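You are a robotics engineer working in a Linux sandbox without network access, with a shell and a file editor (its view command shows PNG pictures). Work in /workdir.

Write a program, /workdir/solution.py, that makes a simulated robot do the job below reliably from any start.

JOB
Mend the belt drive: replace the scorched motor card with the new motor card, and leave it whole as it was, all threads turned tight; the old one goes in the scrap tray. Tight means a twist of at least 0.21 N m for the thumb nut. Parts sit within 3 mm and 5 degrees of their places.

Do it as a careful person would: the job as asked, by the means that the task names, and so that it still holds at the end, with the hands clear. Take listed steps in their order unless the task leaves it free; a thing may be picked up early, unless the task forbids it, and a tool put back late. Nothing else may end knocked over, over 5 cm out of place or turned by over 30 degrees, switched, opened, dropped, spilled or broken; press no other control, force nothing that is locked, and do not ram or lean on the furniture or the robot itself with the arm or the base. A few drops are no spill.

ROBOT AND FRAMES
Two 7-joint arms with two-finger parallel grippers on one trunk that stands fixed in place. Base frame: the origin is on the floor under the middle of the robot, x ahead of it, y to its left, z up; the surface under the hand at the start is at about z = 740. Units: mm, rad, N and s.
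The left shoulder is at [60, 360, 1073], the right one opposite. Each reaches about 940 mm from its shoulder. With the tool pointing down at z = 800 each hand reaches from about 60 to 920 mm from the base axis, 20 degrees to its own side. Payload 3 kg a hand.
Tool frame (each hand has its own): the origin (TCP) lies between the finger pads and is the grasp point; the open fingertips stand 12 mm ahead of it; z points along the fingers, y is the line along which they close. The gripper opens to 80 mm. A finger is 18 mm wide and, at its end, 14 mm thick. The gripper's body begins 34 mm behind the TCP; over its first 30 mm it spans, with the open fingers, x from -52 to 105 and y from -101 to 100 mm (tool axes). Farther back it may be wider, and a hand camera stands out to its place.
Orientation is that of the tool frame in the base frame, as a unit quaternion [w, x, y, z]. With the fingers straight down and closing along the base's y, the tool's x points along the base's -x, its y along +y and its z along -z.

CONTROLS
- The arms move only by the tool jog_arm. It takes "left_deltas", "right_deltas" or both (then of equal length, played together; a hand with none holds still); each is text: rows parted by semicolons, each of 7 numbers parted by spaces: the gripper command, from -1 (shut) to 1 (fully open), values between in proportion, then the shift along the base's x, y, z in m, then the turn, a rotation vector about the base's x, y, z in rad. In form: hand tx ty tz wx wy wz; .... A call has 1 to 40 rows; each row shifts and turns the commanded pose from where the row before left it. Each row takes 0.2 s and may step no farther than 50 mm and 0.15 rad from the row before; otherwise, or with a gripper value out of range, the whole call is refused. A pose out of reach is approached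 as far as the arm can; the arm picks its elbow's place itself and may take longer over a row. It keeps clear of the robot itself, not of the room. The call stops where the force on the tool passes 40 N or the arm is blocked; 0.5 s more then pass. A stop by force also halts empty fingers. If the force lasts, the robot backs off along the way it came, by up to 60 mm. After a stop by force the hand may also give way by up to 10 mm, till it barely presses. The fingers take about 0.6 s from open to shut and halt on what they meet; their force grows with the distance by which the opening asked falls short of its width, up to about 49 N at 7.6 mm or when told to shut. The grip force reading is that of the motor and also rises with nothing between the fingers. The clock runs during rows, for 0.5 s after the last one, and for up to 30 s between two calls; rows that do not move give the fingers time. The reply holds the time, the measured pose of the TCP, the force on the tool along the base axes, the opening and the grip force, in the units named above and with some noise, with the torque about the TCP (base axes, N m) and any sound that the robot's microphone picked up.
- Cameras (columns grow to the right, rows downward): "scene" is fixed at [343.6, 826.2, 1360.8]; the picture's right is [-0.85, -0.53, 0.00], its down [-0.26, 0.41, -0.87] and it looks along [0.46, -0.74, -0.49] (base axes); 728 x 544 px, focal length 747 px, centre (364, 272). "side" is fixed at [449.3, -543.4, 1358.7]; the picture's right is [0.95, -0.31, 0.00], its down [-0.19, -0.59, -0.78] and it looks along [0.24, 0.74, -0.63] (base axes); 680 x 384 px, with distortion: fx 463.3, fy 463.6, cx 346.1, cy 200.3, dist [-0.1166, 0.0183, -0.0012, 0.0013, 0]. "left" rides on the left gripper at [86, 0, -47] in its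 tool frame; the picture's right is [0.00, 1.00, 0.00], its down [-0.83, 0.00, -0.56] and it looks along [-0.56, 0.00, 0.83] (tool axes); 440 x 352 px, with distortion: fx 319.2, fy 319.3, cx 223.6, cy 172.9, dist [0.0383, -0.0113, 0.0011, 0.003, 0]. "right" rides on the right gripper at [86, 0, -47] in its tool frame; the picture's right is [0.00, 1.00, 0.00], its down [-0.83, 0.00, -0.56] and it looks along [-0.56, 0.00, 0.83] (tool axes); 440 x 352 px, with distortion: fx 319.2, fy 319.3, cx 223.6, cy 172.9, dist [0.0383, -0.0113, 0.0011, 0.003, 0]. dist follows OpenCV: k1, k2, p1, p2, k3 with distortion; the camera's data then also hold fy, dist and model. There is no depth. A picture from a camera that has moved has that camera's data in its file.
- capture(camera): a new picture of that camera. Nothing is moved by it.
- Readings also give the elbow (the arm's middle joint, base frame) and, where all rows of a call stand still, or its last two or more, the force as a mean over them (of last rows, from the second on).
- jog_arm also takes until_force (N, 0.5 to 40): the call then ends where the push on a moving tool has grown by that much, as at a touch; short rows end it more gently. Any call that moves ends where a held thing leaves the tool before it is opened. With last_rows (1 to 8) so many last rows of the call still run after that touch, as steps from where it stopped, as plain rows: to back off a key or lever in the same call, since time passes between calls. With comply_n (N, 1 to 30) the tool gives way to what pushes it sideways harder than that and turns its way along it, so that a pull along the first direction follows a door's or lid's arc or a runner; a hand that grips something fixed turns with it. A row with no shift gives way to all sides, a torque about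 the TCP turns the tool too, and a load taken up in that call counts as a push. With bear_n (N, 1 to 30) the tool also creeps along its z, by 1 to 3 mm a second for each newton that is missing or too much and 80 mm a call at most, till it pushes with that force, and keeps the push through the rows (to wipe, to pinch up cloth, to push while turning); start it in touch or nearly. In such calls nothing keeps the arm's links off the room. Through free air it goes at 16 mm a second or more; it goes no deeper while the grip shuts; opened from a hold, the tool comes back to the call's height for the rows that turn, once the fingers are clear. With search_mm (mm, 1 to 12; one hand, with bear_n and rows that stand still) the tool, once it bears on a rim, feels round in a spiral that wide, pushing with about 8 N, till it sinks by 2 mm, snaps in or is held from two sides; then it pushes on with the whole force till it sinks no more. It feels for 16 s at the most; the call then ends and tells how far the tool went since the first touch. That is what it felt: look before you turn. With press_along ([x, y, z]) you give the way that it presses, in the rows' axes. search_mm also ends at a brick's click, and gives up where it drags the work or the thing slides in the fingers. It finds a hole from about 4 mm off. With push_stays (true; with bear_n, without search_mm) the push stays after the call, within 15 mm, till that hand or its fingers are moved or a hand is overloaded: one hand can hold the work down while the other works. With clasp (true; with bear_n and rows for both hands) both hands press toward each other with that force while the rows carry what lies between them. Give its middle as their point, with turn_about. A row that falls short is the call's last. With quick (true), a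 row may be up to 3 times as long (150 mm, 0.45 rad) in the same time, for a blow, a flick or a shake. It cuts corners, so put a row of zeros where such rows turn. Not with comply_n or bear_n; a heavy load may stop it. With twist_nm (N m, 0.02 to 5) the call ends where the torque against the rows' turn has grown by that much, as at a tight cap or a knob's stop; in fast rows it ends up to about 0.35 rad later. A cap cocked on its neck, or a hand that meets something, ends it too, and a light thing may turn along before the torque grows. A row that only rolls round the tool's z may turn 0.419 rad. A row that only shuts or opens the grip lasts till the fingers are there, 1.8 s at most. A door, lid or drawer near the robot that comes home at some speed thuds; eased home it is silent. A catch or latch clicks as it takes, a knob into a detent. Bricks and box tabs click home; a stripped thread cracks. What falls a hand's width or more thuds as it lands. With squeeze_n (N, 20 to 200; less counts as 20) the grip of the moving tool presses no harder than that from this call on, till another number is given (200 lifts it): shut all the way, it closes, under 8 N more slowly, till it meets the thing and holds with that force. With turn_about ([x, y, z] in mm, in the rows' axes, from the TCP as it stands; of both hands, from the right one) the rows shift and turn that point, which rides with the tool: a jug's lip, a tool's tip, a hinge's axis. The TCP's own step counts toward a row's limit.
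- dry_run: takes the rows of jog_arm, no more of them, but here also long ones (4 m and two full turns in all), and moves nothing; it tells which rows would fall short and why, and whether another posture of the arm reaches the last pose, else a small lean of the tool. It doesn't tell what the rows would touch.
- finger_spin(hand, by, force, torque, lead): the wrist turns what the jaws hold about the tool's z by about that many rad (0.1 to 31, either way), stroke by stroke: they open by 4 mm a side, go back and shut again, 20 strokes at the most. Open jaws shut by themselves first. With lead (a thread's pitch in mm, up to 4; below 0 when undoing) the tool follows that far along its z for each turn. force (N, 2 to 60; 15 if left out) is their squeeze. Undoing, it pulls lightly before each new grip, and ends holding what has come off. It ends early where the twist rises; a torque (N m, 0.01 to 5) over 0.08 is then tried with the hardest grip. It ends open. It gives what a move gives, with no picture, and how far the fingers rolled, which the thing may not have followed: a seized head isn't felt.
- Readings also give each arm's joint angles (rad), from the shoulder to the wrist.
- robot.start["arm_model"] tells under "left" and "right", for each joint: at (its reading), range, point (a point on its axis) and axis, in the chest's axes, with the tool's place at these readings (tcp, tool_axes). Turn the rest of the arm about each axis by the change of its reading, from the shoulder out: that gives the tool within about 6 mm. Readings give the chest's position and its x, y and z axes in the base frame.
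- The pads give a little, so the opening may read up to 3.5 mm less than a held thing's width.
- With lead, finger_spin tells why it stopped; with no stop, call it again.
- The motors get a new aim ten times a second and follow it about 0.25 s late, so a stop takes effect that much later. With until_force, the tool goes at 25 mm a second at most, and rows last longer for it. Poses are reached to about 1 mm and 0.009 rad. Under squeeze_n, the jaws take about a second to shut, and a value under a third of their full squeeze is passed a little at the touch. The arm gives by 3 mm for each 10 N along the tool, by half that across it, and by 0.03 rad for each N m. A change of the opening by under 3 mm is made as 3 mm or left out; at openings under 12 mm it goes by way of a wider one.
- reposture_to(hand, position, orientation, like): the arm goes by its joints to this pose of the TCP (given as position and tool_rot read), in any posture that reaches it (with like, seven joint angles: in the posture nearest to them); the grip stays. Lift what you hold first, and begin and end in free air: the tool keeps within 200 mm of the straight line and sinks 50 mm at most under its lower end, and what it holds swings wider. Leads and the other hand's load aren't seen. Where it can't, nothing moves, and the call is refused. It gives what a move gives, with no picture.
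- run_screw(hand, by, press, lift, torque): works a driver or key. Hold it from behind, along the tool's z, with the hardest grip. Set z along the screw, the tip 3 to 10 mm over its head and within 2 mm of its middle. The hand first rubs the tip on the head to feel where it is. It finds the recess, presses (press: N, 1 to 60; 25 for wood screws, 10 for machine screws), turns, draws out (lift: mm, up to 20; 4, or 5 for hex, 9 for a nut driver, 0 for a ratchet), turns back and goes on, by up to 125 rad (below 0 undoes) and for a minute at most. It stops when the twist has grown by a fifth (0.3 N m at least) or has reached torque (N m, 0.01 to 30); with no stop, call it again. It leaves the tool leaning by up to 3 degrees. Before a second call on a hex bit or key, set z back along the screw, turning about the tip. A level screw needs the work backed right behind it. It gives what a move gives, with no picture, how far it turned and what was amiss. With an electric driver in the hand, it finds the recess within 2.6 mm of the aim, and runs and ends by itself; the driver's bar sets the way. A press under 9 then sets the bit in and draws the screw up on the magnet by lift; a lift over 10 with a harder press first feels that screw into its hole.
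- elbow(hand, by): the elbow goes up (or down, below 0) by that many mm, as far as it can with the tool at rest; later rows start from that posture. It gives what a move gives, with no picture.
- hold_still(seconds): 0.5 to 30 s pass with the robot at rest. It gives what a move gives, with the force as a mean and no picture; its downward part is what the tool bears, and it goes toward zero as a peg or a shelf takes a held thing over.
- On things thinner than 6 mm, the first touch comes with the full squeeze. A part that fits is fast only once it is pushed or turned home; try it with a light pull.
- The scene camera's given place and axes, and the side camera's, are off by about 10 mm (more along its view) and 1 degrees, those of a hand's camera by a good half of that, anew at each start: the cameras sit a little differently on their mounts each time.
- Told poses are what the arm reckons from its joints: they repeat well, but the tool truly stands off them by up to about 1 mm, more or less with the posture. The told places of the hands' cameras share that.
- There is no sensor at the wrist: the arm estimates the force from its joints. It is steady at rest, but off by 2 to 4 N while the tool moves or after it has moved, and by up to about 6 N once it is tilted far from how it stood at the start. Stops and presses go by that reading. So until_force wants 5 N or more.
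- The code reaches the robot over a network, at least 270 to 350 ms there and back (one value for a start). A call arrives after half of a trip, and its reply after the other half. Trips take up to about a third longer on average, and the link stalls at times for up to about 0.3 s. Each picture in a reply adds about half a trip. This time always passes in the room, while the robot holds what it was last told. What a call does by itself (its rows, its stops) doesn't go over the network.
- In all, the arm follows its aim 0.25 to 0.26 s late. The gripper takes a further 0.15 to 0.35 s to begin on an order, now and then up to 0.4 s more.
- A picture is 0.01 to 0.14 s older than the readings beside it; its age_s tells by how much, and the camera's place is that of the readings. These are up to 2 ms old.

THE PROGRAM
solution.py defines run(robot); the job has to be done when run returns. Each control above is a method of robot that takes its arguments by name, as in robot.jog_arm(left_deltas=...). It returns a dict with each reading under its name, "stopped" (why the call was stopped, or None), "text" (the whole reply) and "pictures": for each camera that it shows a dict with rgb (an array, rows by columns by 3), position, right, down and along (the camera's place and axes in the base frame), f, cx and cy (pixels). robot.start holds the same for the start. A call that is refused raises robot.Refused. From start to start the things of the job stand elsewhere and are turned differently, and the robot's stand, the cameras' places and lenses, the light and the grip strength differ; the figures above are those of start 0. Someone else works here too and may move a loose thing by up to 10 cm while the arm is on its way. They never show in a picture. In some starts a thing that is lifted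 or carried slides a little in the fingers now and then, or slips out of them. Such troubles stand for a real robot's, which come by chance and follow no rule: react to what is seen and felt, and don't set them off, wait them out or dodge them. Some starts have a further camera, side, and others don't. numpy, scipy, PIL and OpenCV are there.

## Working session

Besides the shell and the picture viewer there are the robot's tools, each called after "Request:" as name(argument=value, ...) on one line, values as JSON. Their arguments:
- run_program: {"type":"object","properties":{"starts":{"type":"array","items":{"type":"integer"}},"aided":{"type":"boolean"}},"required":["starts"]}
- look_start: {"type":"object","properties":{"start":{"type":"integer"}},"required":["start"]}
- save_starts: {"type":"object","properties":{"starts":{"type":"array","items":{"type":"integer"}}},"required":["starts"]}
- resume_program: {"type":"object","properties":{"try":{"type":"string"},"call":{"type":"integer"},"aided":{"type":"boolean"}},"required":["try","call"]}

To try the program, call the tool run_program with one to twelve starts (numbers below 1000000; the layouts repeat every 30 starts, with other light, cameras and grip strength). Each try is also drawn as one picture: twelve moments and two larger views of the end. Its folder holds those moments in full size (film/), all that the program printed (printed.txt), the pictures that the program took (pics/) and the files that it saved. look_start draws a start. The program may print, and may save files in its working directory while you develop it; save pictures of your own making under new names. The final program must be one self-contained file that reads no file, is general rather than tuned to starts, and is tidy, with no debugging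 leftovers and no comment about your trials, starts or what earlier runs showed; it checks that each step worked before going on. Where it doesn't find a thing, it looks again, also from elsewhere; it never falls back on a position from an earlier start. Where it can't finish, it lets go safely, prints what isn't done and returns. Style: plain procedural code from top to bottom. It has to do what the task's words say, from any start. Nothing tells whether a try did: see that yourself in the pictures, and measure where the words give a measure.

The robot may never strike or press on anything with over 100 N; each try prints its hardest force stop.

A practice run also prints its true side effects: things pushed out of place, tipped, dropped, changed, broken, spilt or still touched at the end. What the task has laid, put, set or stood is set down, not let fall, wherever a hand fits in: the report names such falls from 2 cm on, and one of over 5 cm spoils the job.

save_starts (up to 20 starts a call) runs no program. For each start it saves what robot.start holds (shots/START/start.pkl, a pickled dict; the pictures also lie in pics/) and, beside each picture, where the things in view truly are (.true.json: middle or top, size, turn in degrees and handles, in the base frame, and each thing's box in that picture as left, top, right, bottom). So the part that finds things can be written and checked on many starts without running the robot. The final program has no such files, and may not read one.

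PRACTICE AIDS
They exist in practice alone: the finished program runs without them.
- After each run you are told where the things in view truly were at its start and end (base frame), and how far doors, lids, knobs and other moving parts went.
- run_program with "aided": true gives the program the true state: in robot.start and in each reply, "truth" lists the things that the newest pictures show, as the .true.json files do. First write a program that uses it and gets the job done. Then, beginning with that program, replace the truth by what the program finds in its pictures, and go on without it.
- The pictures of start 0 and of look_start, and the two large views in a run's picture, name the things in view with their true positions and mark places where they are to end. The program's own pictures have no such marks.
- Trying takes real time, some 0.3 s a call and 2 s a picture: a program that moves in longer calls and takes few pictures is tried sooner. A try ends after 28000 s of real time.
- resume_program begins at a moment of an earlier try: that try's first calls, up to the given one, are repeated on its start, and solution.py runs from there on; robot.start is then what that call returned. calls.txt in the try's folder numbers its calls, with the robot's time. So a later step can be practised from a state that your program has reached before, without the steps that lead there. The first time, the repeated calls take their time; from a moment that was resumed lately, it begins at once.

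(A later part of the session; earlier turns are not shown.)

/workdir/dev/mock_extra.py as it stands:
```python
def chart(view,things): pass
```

```bash
cd /workdir && ls && wc -l src/*.py && cat dev/build.sh && ls runs | tail -20
```

```text
dev
log.txt
pics
runs
shots
solution.py
src
start0
v
  173 src/a_geom.py
  109 src/b_parts.py
  321 src/c_vision.py
  210 src/d_motion.py
  272 src/e_plan.py
  223 src/f_handle.py
  344 src/g_rescue.py
  370 src/h_job.py
 2022 total
cd /workdir; cat src/[a-h]_*.py dev/wrap.py "$@" > solution.py; python -c "exec(open('solution.py').read())"
030_start80
030_start81
030_start82
030_start83
031_start75
032_start84
032_start85
032_start86
032_start87
032_start88
032_start89
032_start90
032_start91
032_start92
032_start93
032_start94
032_start95
033_start93
034_start93
035_start93
```

```bash
cd /workdir && cat src/a_geom.py src/b_parts.py src/c_vision.py
```

```text
from contextlib import suppress
from itertools import islice, product

import cv2
import numpy as np
from scipy.spatial.transform import Rotation

# ---------------------------------------------------------------- frames (4 x 4, mm, degrees)


def frame(x=0.0, y=0.0, z=0.0, yaw=0.0, pitch=0.0, roll=0.0):
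    T = np.eye(4)
    T[:3, :3] = Rotation.from_euler('ZYX', [yaw, pitch, roll], degrees=True).as_matrix()
    T[:3, 3] = x, y, z
    return T


def nudge(v):
    """The frame of a shift v[:3] and a rotation vector v[3:] in degrees."""
    T = np.eye(4)
    T[:3, :3] = cv2.Rodrigues(np.radians(np.asarray(v[3:6], float)))[0]
    T[:3, 3] = v[:3]
    return T


def inv(T):
    out = np.eye(4)
    out[:3, :3] = T[:3, :3].T
    out[:3, 3] = -T[:3, :3].T @ T[:3, 3]
    return out


def unit(vector):
    return vector / max(np.linalg.norm(vector), 1e-9)


def apply(T, points):
    return np.asarray(points, float) @ T[:3, :3].T + T[:3, 3]


def moved(T, x=0.0, y=0.0, z=0.0):
    return frame(x, y, z) @ T


def at_height(T, z):
    return moved(T, z=z - T[2, 3])


def turned(T, rotation):
    """T turned about its own origin by a rotation vector in the base's axes."""
    return frame(*T[:3, 3]) @ nudge([0, 0, 0, *rotation]) @ frame(*-T[:3, 3]) @ T


def yaw_of(T):
    return np.degrees(np.arctan2(T[1, 0], T[0, 0]))


def tilt_of(T):
    return np.degrees(np.arccos(np.clip(T[2, 2], -1, 1)))


def wrap(angle, period=360.0):
    return (angle + period / 2) % period - period / 2


def turn_between(A, B):
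    return np.degrees(Rotation.from_matrix(B[:3, :3] @ A[:3, :3].T).as_rotvec())


def gap(A, B):
    """How far two frames lie apart, in mm and in degrees."""
    return np.linalg.norm(A[:3, 3] - B[:3, 3]), np.linalg.norm(turn_between(A, B))


def fingers_down(x=0.0, y=0.0, z=0.0, yaw=0.0, pitch=0.0):
    """A tool frame that points down. A positive pitch lifts the hand's camera."""
    return frame(x, y, z, yaw, pitch) @ np.diag([-1.0, 1.0, -1.0, 1.0])


# ---------------------------------------------------------------- solid models

OTHER, GREEN, STEEL, BLUE, YELLOW, DARK, LIGHT, RED = range(8)


def prism(outline, low, high, colour, edges=True):
    outline = np.asarray(outline, float)
    n = len(outline)
    side = np.roll(outline, -1, 0) - outline
    normals = np.c_[side[:, 1], -side[:, 0], np.zeros(n)] / np.linalg.norm(side, axis=1)[:, None]
    normals = np.r_[normals, [[0, 0, -1], [0, 0, 1]]]
    corners = np.r_[np.c_[outline, np.full(n, low)], np.c_[outline, np.full(n, high)]]
    offsets = (normals @ corners.T).max(1)
    return dict(corners=corners, normals=normals, offsets=offsets, colour=colour, edges=edges,
                flat=high - low < 0.1)


def box(x, y, length, width, low, high, colour, edges=True):
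    signs = np.array([[-1, -1], [1, -1], [1, 1], [-1, 1]])
    return prism([x, y] + signs * [length / 2, width / 2], low, high, colour, edges)


def cylinder(x, y, diameter, low, high, colour, edges=True):
    a = np.arange(20) * np.pi / 10
    return prism([x, y] + np.c_[np.cos(a), np.sin(a)] * diameter * 0.503, low, high, colour, edges)


def shifted(solids, x=0.0, y=0.0, z=0.0):
    return [dict(s, corners=s['corners'] + [x, y, z], offsets=s['offsets'] + s['normals'] @ [x, y, z])
            for s in solids]


def model(solids, spacing=3.0):
    """Solids with points sampled along their edges; seams within one colour are left out."""
    rows = []
    for s in solids:
        n = len(s['corners']) // 2
        for i in range(n if s['edges'] else 0):
            j = (i + 1) % n
            lines = [(n + i, n + j, i, n + 1)]
            if not s['flat']:
                lines += [(i, j, i, n), (j, n + j, i, j)]
            for a, b, face_a, face_b in lines:
                start, run = s['corners'][a], s['corners'][b] - s['corners'][a]
                length = np.linalg.norm(run)
                count = max(1, int(length / spacing))
                normal_a, normal_b = s['normals'][face_a], s['normals'][face_b]
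                points = start + np.outer((np.arange(count) + 0.5) / count, run)
                seam = np.zeros(count, bool)
                for other in solids:
                    if other is not s and other['colour'] == s['colour'] and not s['flat']:
                        for step in (normal_a - normal_b, normal_b - normal_a):
                            depth = (points + 0.1 * step) @ other['normals'].T - other['offsets']
                            seam |= (depth < 0).all(1)
                outward = normal_a if s['flat'] else normal_a + normal_b
                if s['flat']:
                    normal_a = normal_b
                kind = s['flat'] or normal_a @ normal_b < 0.7, s['flat'], s['colour']
                rows += [np.r_[p, run / length, normal_a, normal_b, outward, kind] for p in points[~seam]]
    rows = np.array(rows)
    return dict(solids=solids, points=rows[:, :3], tangents=rows[:, 3:6], normal_a=rows[:, 6:9],
                normal_b=rows[:, 9:12], outward=rows[:, 12:15], sharp=rows[:, 15] > 0, mark=rows[:, 16] > 0,
                colour=rows[:, 17], corners=np.concatenate([s['corners'] for s in solids]))


def centre_of(shape, T):
    return apply(T, (shape['corners'].min(0) + shape['corners'].max(0)) / 2)


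def lowest(shape, T):
    return apply(T, shape['corners'])[:, 2].min()


def laid_at(shape, T, x, y, z):
    """The shape, turned as in T, with its centre over x, y and its lowest point at the height z."""
    return moved(T, *([x, y] - centre_of(shape, T)[:2]), z - lowest(shape, T))


def hidden(points, eye, solids):
    """Which of the points the solids hide from the eye."""
    result = np.zeros(len(points), bool)
    for s in solids:
        if s['flat']:
            continue
        room = s['offsets'] - 0.15 - s['normals'] @ eye
        rate = (points - eye) @ s['normals'].T
        rate = np.where(np.abs(rate) < 1e-9, 1e-9, rate)
        t = room / rate
        enter = np.where(rate < 0, t, 0).max(1)
        leave = np.where(rate > 0, t, 1).min(1)
        result |= np.maximum(enter, 0) < np.minimum(leave, 1)
    return result


# ---------------------------------------------------------------- the parts, each with z = 0 at its foot

TABLE = 740.0
HEIGHT_DOUBT = 0.3
STUD_X, STUD_TOP = 77.0, 141.0
COVER_Z, NUT_Z, PLATE_Z, FILTER_Z, COMB_Z, CARD_Z = 48.0, 130.0, 92.0, 109.0, 64.0, 15.0
COMB_X, HOLDER_Z = 42.0, 5.0


def card_solids(colour):
    tops = [box(x, 0, length, 2.2, 53.4, 58.6, colour) for x, length in ((-59.3, 18.6), (0, 68), (59.3, 18.6))]
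    board, tab = box(0, 0, 137.2, 2.2, 7, 53.5, colour), box(0, 0, 32, 10, 56.4, 72, colour)
    return [board, tab, box(0, 0, 80, 1.6, 0, 7, YELLOW)] + tops


NUT = [cylinder(0, 0, 28, 4, 16.3, YELLOW), cylinder(0, 0, 6, 17, 17, DARK)]
NUT_BOSS = [cylinder(0, 0, 14, 0.3, 4, YELLOW), cylinder(0, 0, 6, 0, 0.3, DARK)]
COVER = [box(0, 0, 180, 122, 0, 82, STEEL), box(0, 0, 50, 14, 96, 108, DARK, False),
         box(0, 0, 46, 8, 82, 96, DARK, False)]
COVER += [box(7 * i, y, 3, 32, 82.05, 82.05, DARK) for i in range(-6, 7) for y in (-33.5, 33.5)]
FILTER = [box(0, 0, 58, 58, 0, 14, LIGHT), box(0, 0, 48, 48, 14.05, 14.05, DARK)]
PLATE = [box(0, 0, 170, 100, 0, 2.3, LIGHT), box(0, 0, 50, 50, 2.3, 20.6, DARK)]
COMB = [box(0, 0, 14, 84, 0.2, 19.3, YELLOW)]
COMB_SLITS = [box(0, y, width, slit, 0, depth, YELLOW)
              for y in (-30, 0, 30) for width, slit, depth in ((14, 5.5, 0.2), (14.6, 3, 9.5))]
CARD = card_solids(BLUE)
HOLDER = [box(0, 0, 160, 48, 0, 11, DARK), box(0, -16, 71, 12.4, 11.05, 11.05, LIGHT)]
HOLDER += [box(x, 0, 14, 16, 11, 24, DARK, False) for x in (-59, 59)]
TRAY = [box(0, 0, 184, 114, 0, 4, RED, False)] + [box(x, 0, 3, 104, 0, 25, RED) for x in (-93.5, 93.5)]
TRAY += [box(0, y, 174, 3, 0, 25, RED) for y in (-58.5, 58.5)]
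BASE = [box(0, 0, 180, 122, 0, 48, LIGHT)]
CLOSED = BASE + shifted(COVER, z=COVER_Z) + shifted(NUT, -STUD_X, 0, NUT_Z) + shifted(NUT, STUD_X, 0, NUT_Z)
CHASSIS = [box(0, y, 180, 2.7, 0, 46, LIGHT) for y in (-59.65, 59.65)]
CHASSIS += [box(x, 0, 14.6, 109.4, 46, PLATE_Z, LIGHT) for x in (-77.4, 77.4)]
CHASSIS += shifted(card_solids(RED), 0, -30, CARD_Z) + shifted(card_solids(GREEN), 0, 30, CARD_Z)

STUDS = [cylinder(x, 0, 5.8, PLATE_Z, STUD_TOP, LIGHT) for x in (-STUD_X, STUD_X)]
HAND = [box(0, 0, 58, 202, -120, -34, LIGHT), box(26, 0, 158, 46, -90, -34, DARK),
        box(0, 0, 120, 120, -270, -120, LIGHT)]


def part(name, solids, colours, underside=(), **traits):
    """A thing of the job.

    Grip is the tool's frame in the part's, seat the part's frame in the drive's. From entry above its seat the part
    is guided in, and unpressed it rests that much above it. Of a glossy part, which mirrors the bench, the camera can
    only tell how far it has sunk in the fingers.
    Set aside, it stands at its place on the bench or at its perch on another thing; hold is the hand and grip for it.
    Once it has fallen, it may lie in any of its postures, and is taken by a handle: a point, an axis and a width.
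    """
    plain = dict(period=180, hands=('left', 'right'), rests=0.0, glossy=False, postures=[frame()])
    return dict(plain, name=name, shape=model(solids), all_round=model(solids + list(underside)), colours=colours,
                pose=None, on=None, place=None, hold=None, fallen=False, barred=[]) | traits


def rolled(*angles):
    return [frame(roll=angle) for angle in angles]


X, Y, Z = np.eye(3)
drive = part('drive', CLOSED, [STEEL], grip=fingers_down(z=148), opening=40, width=13.8)
holder = part('card holder', HOLDER + shifted(CARD, z=HOLDER_Z), [BLUE])
tray = part('scrap tray', TRAY, [RED])
nuts = [part('thumb nut', NUT, [YELLOW], NUT_BOSS, period=15, grip=fingers_down(z=15), opening=42, width=26.7,
             glossy=True, on=drive, seat=frame(x, 0, NUT_Z), entry=15, rests=6.0, hands=('left',),
             hold=('left', fingers_down(z=15)), perch=frame(47 * np.sign(x), 0, 82),
             postures=rolled(0, 90, -90, 180), handles=[(10 * Z, X, 26.7)], tight=False, tries=0)
        for x in (-STUD_X, STUD_X)]
cover = part('cover', COVER, [STEEL], grip=fingers_down(z=100), opening=40, width=13.8,
             on=drive, seat=frame(z=COVER_Z), entry=53, handles=[(102 * Z, Y, 13.8), (102 * Z, X, 49.7)])
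air_filter = part('air filter', FILTER, [LIGHT, DARK], period=90, grip=fingers_down(z=13), opening=76, width=57.5,
                  on=drive, seat=frame(z=FILTER_Z), entry=10,
                  postures=rolled(0, 90, -90), handles=[(y * Y + 7 * Z, X, 57.5) for y in (0, 18, -18)])
plate = part('fan plate', PLATE, [LIGHT, DARK], grip=fingers_down(z=17), opening=70, width=49.7,
             on=drive, seat=frame(z=PLATE_Z), entry=54, handles=[(13 * Z, Y, 49.7), (13 * Z, X, 49.7)])
combs = [part('card comb', COMB, [YELLOW], COMB_SLITS, grip=fingers_down(0, -19, 23, -90, 22), opening=19, width=13.2,
              on=drive, seat=frame(x, 0, COMB_Z), entry=15,
              postures=rolled(0, 90, -90, 180) + [frame(pitch=90), frame(pitch=-90)],
              handles=[(y * Y + 10 * Z, axis, width) for y in (0, 19, 38) for axis, width in ((X, 13.2), (Z, 18.8))])
         for x in (-COMB_X, COMB_X)]
old_card, new_card = (part(name, CARD, [BLUE], grip=fingers_down(z=67, pitch=10), opening=16, width=9.5,
                           on=on, seat=frame(z=CARD_Z), perch=frame(z=HOLDER_Z), entry=82, rests=5.7,
                           postures=rolled(0, 86, -86, 108, -108, 65, -65),
                           handles=[(69 * Z, X, 31.5), (67 * Z, Y, 9.5)])
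                      for name, on in (('scorched card', drive), ('new card', holder)))
CASING = nuts + [cover, air_filter, plate] + combs
PARKING_ORDER = [cover, plate, air_filter] + combs
THINGS = CASING + [old_card, new_card, drive, holder, tray]


def rest_on(thing, carrier):
    """Notes that the thing is now in or on the carrier, or (None) on its own, and how drive and holder then look."""
    thing['on'] = carrier
    closed = cover['on'] is drive
    solids = BASE + STUDS if closed else CHASSIS + STUDS
    for t in nuts + [cover] if closed else THINGS:
        if t['on'] is drive:
            solids = solids + shifted(t['shape']['solids'], *t['seat'][:3, 3])
    drive['shape'] = model(solids)
    stocked = new_card['on'] is holder
    holder.update(shape=model(HOLDER + shifted(CARD, z=HOLDER_Z) * stocked), colours=[BLUE if stocked else DARK])


def whereabouts(thing):
    if thing['on'] is None:
        return thing['pose']
    return whereabouts(thing['on']) @ thing['seat' if thing['on'] is drive else 'perch']


# ---------------------------------------------------------------- pictures

MOUNT = np.array([[0, -0.8262, -0.5633, 86.0], [1, 0, 0, 0], [0, -0.5633, 0.8262, -47.0], [0, 0, 0, 1]])
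mount_error = {'left': np.eye(4), 'right': np.eye(4)}
calibrated = {'left': False, 'right': False}
MAT = np.array([0.38, 1.0, 0.72])
white_balance = {}


def make_view(hand, picture, tool, opening, load=None):
    told = np.eye(4)
    told[:3] = np.c_[picture['right'], picture['down'], picture['along'], picture['position']]
    told[:3, :3] = Rotation.from_matrix(told[:3, :3]).as_matrix()
    rgb = cv2.GaussianBlur(picture['rgb'].astype(np.float32), (0, 0), 0.7)
    if hand not in white_balance:  # a camera's first picture is of the bench, whose green mat shows its colour cast
        mat = rgb[classify(rgb) == GREEN].sum(0, float) + MAT
        white_balance[hand] = (MAT * mat[1] / mat).astype(np.float32)
    rgb *= white_balance[hand]
    return dict(hand=hand, told=told, tool=tool, opening=opening, load=load, rgb=rgb,
                colours=classify(rgb), focal=np.array([picture['f'], picture.get('fy', picture['f'])]),
                centre=np.array([picture['cx'], picture['cy']]), dist=picture.get('dist', np.zeros(5)))


def classify(rgb):
    r, g, b = np.moveaxis(cv2.GaussianBlur(rgb, (0, 0), 0.7) + 4, 2, 0)
    brightest = np.maximum(np.maximum(r, g), b)
    colours = np.where(brightest < 105, DARK, LIGHT).astype(np.uint8)
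    colours[(g > 1.5 * r) & (g > 1.1 * b) & (g > 24)] = GREEN
    colours[(b > 1.3 * r) & (b > 1.05 * g) & (b > 45)] = STEEL
    colours[(b > 2.0 * r) & (b > 1.55 * g) & (b > 45)] = BLUE
    colours[(r > 1.5 * b) & (g > 1.3 * b) & (r > 0.85 * g) & (r > 50)] = YELLOW
    colours[(r > 1.6 * g) & (r > 1.6 * b) & (r > 50)] = RED
    return colours


def camera(view):
    return view['told'] @ mount_error[view['hand']]


def pixels(view, points):
    """Where points, given in the camera's frame, show in the picture."""
    xy = np.clip(points[..., :2] / np.maximum(points[..., 2:], 1.0), -1.6, 1.6)
    x, y = xy[..., 0], xy[..., 1]
    k1, k2, p1, p2, k3 = view['dist']
    r = x * x + y * y
    scale = 1 + r * (k1 + r * (k2 + r * k3))
    bent = np.stack([x * scale + 2 * p1 * x * y + p2 * (r + 2 * x * x),
                     y * scale + 2 * p2 * x * y + p1 * (r + 2 * y * y)], -1)
    return bent * view['focal'] + view['centre']


def on_plane(view, uv, z):
    """The points at height z that these pixels show."""
    flat = (np.asarray(uv, float).reshape(-1, 1, 2) - view['centre']) / view['focal']
    xy = cv2.undistortPoints(flat, np.eye(3), np.asarray(view['dist'], float)).reshape(-1, 2)
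    C = camera(view)
    rays = np.c_[xy, np.ones(len(xy))] @ C[:3, :3].T
    return C[:3, 3] + rays * ((z - C[2, 3]) / np.minimum(rays[:, 2], -1e-3))[:, None]


def in_picture(view, uv, margin=0.0):
    height, width = view['colours'].shape
    return ((uv >= margin) & (uv <= [width - 1 - margin, height - 1 - margin])).all(-1)


def finger_mask(view):
    """The pixels that the hand's own fingers, and the load between them, may cover."""
    key = 'fingers', mount_error[view['hand']].tobytes()
    if key not in view:
        spare = 1.5 if calibrated[view['hand']] else 11.0
        mask = np.zeros(view['colours'].shape, np.uint8)
        to_camera = inv(camera(view)) @ view['tool']
        for side in (-1, 1):
            for thick, wide, back, tip in ((15, 19, -14, 12), (26, 22, -36, -12)):
                corners = box(0, side * (view['opening'] + thick) / 2, wide + 2 * spare, thick + 2 * spare,
                              back, tip + spare, DARK)['corners']
                uv = pixels(view, apply(to_camera, corners))
                cv2.fillConvexPoly(mask, cv2.convexHull(np.round(uv).astype(np.int32)), 1)
        if view['load']:
            load = render(view, view['load']['thing']['shape'], to_camera @ view['load']['grasp']) < 255
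            mask |= cv2.dilate(load.astype(np.uint8), np.ones((15, 15), np.uint8))
        view[key] = mask > 0
    return view[key]


def open_to_view(view, uv, margin=0.0):
    ok = in_picture(view, uv, margin)
    at = np.round(uv[ok]).astype(int)
    ok[ok] = ~finger_mask(view)[at[:, 1], at[:, 0]]
    return ok


# ---------------------------------------------------------------- fitting a model to a picture's edges


def match_edges(view, shape, to_camera, reach):
    """For each edge point of the model in sight, the picture's edge across it within reach (mm)."""
    eye = inv(to_camera)[:3, 3]
    points = shape['points']
    front_a = ((eye - points) * shape['normal_a']).sum(1) > 0
    front_b = ((eye - points) * shape['normal_b']).sum(1) > 0
    rim = front_a != front_b
    index = np.flatnonzero((rim | (front_a & shape['sharp'])) & ~(shape['mark'] & (reach > 3.5)))
    seen = apply(to_camera, points[index])
    index = index[open_to_view(view, pixels(view, seen), 3) & (seen[:, 2] > 15)]
    index = index[~hidden(points[index], eye, shape['solids'])]
    points = points[index]
    seen = apply(to_camera, points)
    uv = pixels(view, seen)
    if len(points) == 0:
        return dict(points=points, across=uv, target=uv, weight=np.zeros(0), span=np.zeros(0), count=0)
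    along = pixels(view, apply(to_camera, points + 0.5 * shape['tangents'][index])) - uv
    along /= np.linalg.norm(along, axis=1)[:, None] + 1e-9
    across = along[:, ::-1] * [1, -1]
    outward = pixels(view, apply(to_camera, points + 0.5 * shape['outward'][index])) - uv
    across *= np.where((across * outward).sum(1) < 0, -1, 1)[:, None]
    span = np.clip(reach * view['focal'][0] / seen[:, 2], 1.5, 30)
    limit = np.ceil(span.max()) + 2.5
    steps = np.arange(-limit, limit + 0.1, 0.5)
    at = (uv[:, None] + steps[:, None] * across[:, None]).astype(np.float32)
    profile = sum(cv2.remap(view['rgb'], at + (slide * along[:, None]).astype(np.float32), None, cv2.INTER_LINEAR,
                            borderMode=cv2.BORDER_REPLICATE) for slide in (-1.2, 0, 1.2)) / 3
    own = cv2.remap(view['colours'], at, None, cv2.INTER_NEAREST) == shape['colour'][index, None]
    change = profile[:, 4:] - profile[:, :-4]
    slope = np.linalg.norm(change, axis=2)
    before, peak, after, steps = slope[:, 2:-4], slope[:, 3:-3], slope[:, 4:-2], steps[5:-5]
    peaks = (peak >= before) & (peak > after) & (peak > 9) & (np.abs(steps) <= span[:, None])
    brighter_outside = change[:, 3:-3].sum(2) > 0
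    peaks &= ~shape['mark'][index, None] | (brighter_outside == (shape['colour'][index, None] == DARK))
    merit = peaks * np.sqrt(peak) * np.exp(-(steps / span[:, None]) ** 2)
    merit *= 1 + rim[index, None] * (own[:, :-10] & ~own[:, 10:])
    best = merit.argmax(1)
    before, peak, after = (a[np.arange(len(best)), best] for a in (before, peak, after))
    offset = steps[best] + 0.25 * (before - after) / np.minimum(before - 2 * peak + after, -1e-3)
    found = peaks.any(1)
    return dict(points=points[found], across=across[found], target=(uv + offset[:, None] * across)[found],
                weight=np.minimum(peak[found] / 40, 1), span=span[found], count=len(points))


def misses(view, match, to_camera):
    return ((pixels(view, apply(to_camera, match['points'])) - match['target']) * match['across']).sum(1)


def solve(views, matches, place, x, sigma, slack=0.6, rounds=3):
    """Robust least squares for x, with a prior of 0 +- sigma; place(view, x) is model to camera."""
    def residuals(x):
        return np.concatenate([misses(v, m, place(v, x)) for v, m in zip(views, matches)])

    weight = np.concatenate([m['weight'] for m in matches])
    tolerance = slack * np.concatenate([m['span'] for m in matches])
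    for _ in range(rounds):
        r = residuals(x)
        J = np.stack([(residuals(x + 0.01 * e) - r) / 0.01 for e in np.eye(len(x))], 1)
        w = 0.5 * weight / (1 + (r / tolerance) ** 2) ** 2
        x = x - np.linalg.solve((J.T * w) @ J + np.diag(sigma ** -2.0), (J.T * w) @ r + x / sigma ** 2)
    return x


def fit(views, shape, place, sigma, reaches=(6, 4, 3, 2, 1), x=None):
    """Returns the fitted x and the share of the model's edges that the pictures then bear out."""
    sigma = np.asarray(sigma, float)
    x = np.zeros(len(sigma)) if x is None else x
    for reach in reaches:
        matches = [match_edges(v, shape, place(v, x), reach) for v in views]
        x = solve(views, matches, place, x, sigma)
    close = sum((np.abs(misses(v, m, place(v, x))) < 1.0).sum() for v, m in zip(views, matches))
    return x, close / max(sum(m['count'] for m in matches), 20)


def fit_resting(views, shape, T, reaches=(6, 4, 3, 2, 1)):
    """Refines place and heading of a thing that rests on something level."""
    def pose(x):
        return frame(T[0, 3] + x[0], T[1, 3] + x[1], T[2, 3], x[2]) @ frame(*-T[:3, 3]) @ T

    x, quality = fit(views, shape, lambda v, x: inv(camera(v)) @ pose(x), [15, 15, 10], reaches)
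    return pose(x), quality


def fit_free(views, shape, T, sigma=(10, 10, 10, 5, 5, 5), reaches=(6, 4, 3, 2, 1)):
    x, quality = fit(views, shape, lambda v, x: inv(camera(v)) @ T @ nudge(x), sigma, reaches)
    return T @ nudge(x), quality


def match_card_ends(view, to_camera):
    """Matches the foot's corner and the tab's shoulder of a card that is seen edge-on, or gives None."""
    points = np.array([[68.5, 0, 2], [16, 0, 57.4]]) * [np.sign(inv(to_camera)[0, 3]), 1, 1]
    uv = pixels(view, apply(to_camera, points))
    rows, columns = np.indices(view['colours'].shape)
    corridor = np.abs(columns - np.interp(rows, uv[:, 1], uv[:, 0])) < 26
    blue = ((view['colours'] == BLUE) & corridor).sum(1)
    bluish = (np.isin(view['colours'], (BLUE, STEEL)) & corridor).sum(1)
    tip, shoulder = np.round(uv[:, 1]).astype(int)
    corners = [r for r in range(max(tip - 40, 4), tip + 40) if bluish[r:r + 12].min() > 1 and not bluish[r - 4:r - 2].any()]
    steps = [(blue[r:r + 4].mean() - blue[r - 4:r].mean(), r) for r in range(shoulder - 60, shoulder + 20)]
    if not corners or max(steps)[0] < 10:
        return None
    uv[:, 1] = corners[0] - 1.5, max(steps)[1] - 0.5
    return dict(points=points, across=np.array([[0, 1], [0, 1]]), target=uv, weight=np.full(2, 4), span=np.full(2, 99))


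def calibrate(views, shape, poses):
    """Finds the camera's true seat on the hand from views of one thing, fitted in each view alone."""
    hand = views[0]['hand']
    matches = [match_edges(v, shape, inv(camera(v)) @ T, 1) for v, T in zip(views, poses)]
    middle = np.mean([T[:3, 3] for T in poses], 0)
    start = frame(middle[0], middle[1], TABLE, yaw_of(poses[0]))

    def pose(x):
        return start @ frame(x[6], x[7], x[8], x[9])

    def place(view, x):
        return inv(view['told'] @ nudge(x[:6])) @ pose(x)

    sigma = np.array([8, 8, 8, 1, 1, 1, 30, 30, HEIGHT_DOUBT, 5.0])
    x = solve(views, matches, place, np.zeros(10), sigma, 100, 4)
    x = solve(views, matches, place, x, sigma, 2, 4)
    x, quality = fit(views, shape, place, sigma, (1.5, 1), x)
    mount_error[hand] = nudge(x[:6])
    return pose(x), quality


# ---------------------------------------------------------------- searching a picture for a model


def render(view, shape, to_camera, scale=1.0):
    """The colours that the model would show, 255 where it is not."""
    height, width = view['colours'].shape
    canvas = np.full((int(height * scale), int(width * scale)), 255, np.uint8)
    eye = inv(to_camera)[:3, 3]
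    for s in sorted(shape['solids'], key=lambda s: s['corners'][:, 2].mean() * np.sign(eye[2])):
        seen = apply(to_camera, s['corners'])
        if seen[:, 2].min() > 5 and not (s['flat'] and eye[2] < s['corners'][0, 2]):
            hull = cv2.convexHull(np.round(pixels(view, seen) * scale * 8).astype(np.int32))
            cv2.fillConvexPoly(canvas, hull, int(s['colour']), shift=3)
    return canvas


LIKENESS = np.array([  # rows: the colour expected; columns: the colour seen
    [0, 0, 0, 0, 0, 0, 0, 0],
    [0, 1, 0, 0, 0, .3, 0, 0],
    [0, -1, 1, .4, -1, .1, -.5, -1],
    [0, -1, .5, 1, -.5, .2, -.3, -1],
    [0, -.4, -1, -1, 1, 0, .3, 0],
    [0, -.6, -.3, -.3, -1, 1, 0, -1],
    [0, -.6, -.6, -1, -.3, .2, 1, -1],
    [0, -1, -1, -1, -.5, -.3, -.5, 1]], np.float32)


def likeness(view, shape, T):
    """How well the picture's colours bear out the model there (1 at best), and how much of it is in sight."""
    canvas = render(view, shape, inv(camera(view)) @ T)
    inside = (canvas < 255) & ~finger_mask(view)
    if inside.sum() < 30:
        return -1.0, 0.0
    outline = cv2.convexHull(pixels(view, apply(inv(camera(view)) @ T, shape['corners'])).astype(np.float32))
    seen = np.zeros(canvas.shape, np.uint8)
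    cv2.fillConvexPoly(seen, outline.astype(np.int32), 1)
    share = (seen & ~finger_mask(view)).sum() / max(cv2.contourArea(outline), 1)
    return LIKENESS[canvas[inside], view['colours'][inside]].mean(), min(share, 1.0)


def slide_model(view, shape, T, radius, scale):
    """Slides the model's picture by up to radius (mm); returns the best score and the pose that goes with it."""
    to_camera = inv(camera(view)) @ T
    canvas = render(view, shape, to_camera, scale)
    if (canvas < 255).sum() < 12:
        return -1.0, T
    middle = shape['corners'].mean(0)
    seen = apply(to_camera, middle)
    pad = int(min(radius * view['focal'][0] * scale / seen[2], 60)) + 1
    rim = (cv2.dilate((canvas < 255).astype(np.uint8), np.ones((7, 7), np.uint8)) > 0) & (canvas == 255)
    left, top, width, height = cv2.boundingRect((rim | (canvas < 255)).astype(np.uint8))
    colours = np.where(finger_mask(view), OTHER, view['colours']).astype(np.uint8)
    colours = cv2.resize(colours, canvas.shape[::-1], interpolation=cv2.INTER_NEAREST)
    colours = np.pad(colours, pad)[top:top + height + 2 * pad, left:left + width + 2 * pad]
    canvas, rim = (a[top:top + height, left:left + width] for a in (canvas, rim))
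    shown = [c for c in np.unique(canvas) if c < 255]
    areas = np.array([(canvas == c).sum() for c in shown])
    score = 0.4 * cv2.matchTemplate(LIKENESS[GREEN][colours], (rim / max(rim.sum(), 1)).astype(np.float32),
                                    cv2.TM_CCORR)
    for c, area, part in zip(shown, areas, np.sqrt(areas) / np.sqrt(areas).sum()):
        score += cv2.matchTemplate(LIKENESS[c][colours], (canvas == c).astype(np.float32), cv2.TM_CCORR) * part / area
    row, column = np.unravel_index(score.argmax(), score.shape)
    middle = apply(T, middle)
    there = on_plane(view, pixels(view, seen) + (np.array([column, row]) - pad) / scale, middle[2])[0]
    return score.max(), moved(T, *(there - middle))


def search(view, shape, guesses, radius, keep=3):
    """The best of the guessed poses of a resting thing, slid into place and fitted: (pose, quality)."""
    size = np.ptp(shape['corners'], axis=0).max()
    tried = []
    for T in guesses:
        distance = np.linalg.norm(T[:3, 3] - camera(view)[:3, 3])
        scale = min(1.0, 90 * distance / (size * view['focal'][0]))
        tried.append((*slide_model(view, shape, T, radius, scale), scale))
    best = None, -1.0
    for _, T, scale in sorted(tried, key=lambda t: -t[0])[:keep]:
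        T = slide_model(view, shape, T, radius / 2, scale)[1]
        T, quality = fit_resting([view], shape, T)
        alike, share = likeness(view, shape, T)
        quality = np.sqrt(quality * max(alike, 0)) * min(1.0, share / 0.3)
        if quality > best[1]:
            best = T, quality
    return best


def blobs(view, wanted, z, least_area, most_area=np.inf):
    """Middles (at height z) of the patches of the wanted colours whose area (mm2) lies in these bounds."""
    mask = (np.isin(view['colours'], wanted) & ~finger_mask(view)).astype(np.uint8)
    mask = cv2.morphologyEx(mask, cv2.MORPH_CLOSE, np.ones((5, 5), np.uint8))
    mask = cv2.morphologyEx(mask, cv2.MORPH_OPEN, np.ones((3, 3), np.uint8))
    _, _, stats, centres = cv2.connectedComponentsWithStats(mask)
    found = []
    for area, centre in sorted(zip(stats[1:, 4], centres[1:]), key=lambda b: -b[0]):
        point = on_plane(view, centre, z)[0]
        if least_area < area * (np.linalg.norm(point - camera(view)[:3, 3]) / view['focal'][0]) ** 2 < most_area:
            found.append(point)
    return found
```

```bash
cd /workdir && sh dev/build.sh && (timeout 400 python dev/mock.py 014_start37 dev/mock_extra.py | tail -3)
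```

```text
  882  309 return_drive 
  914  321 withdraw 
end 918.300000000031 323
```

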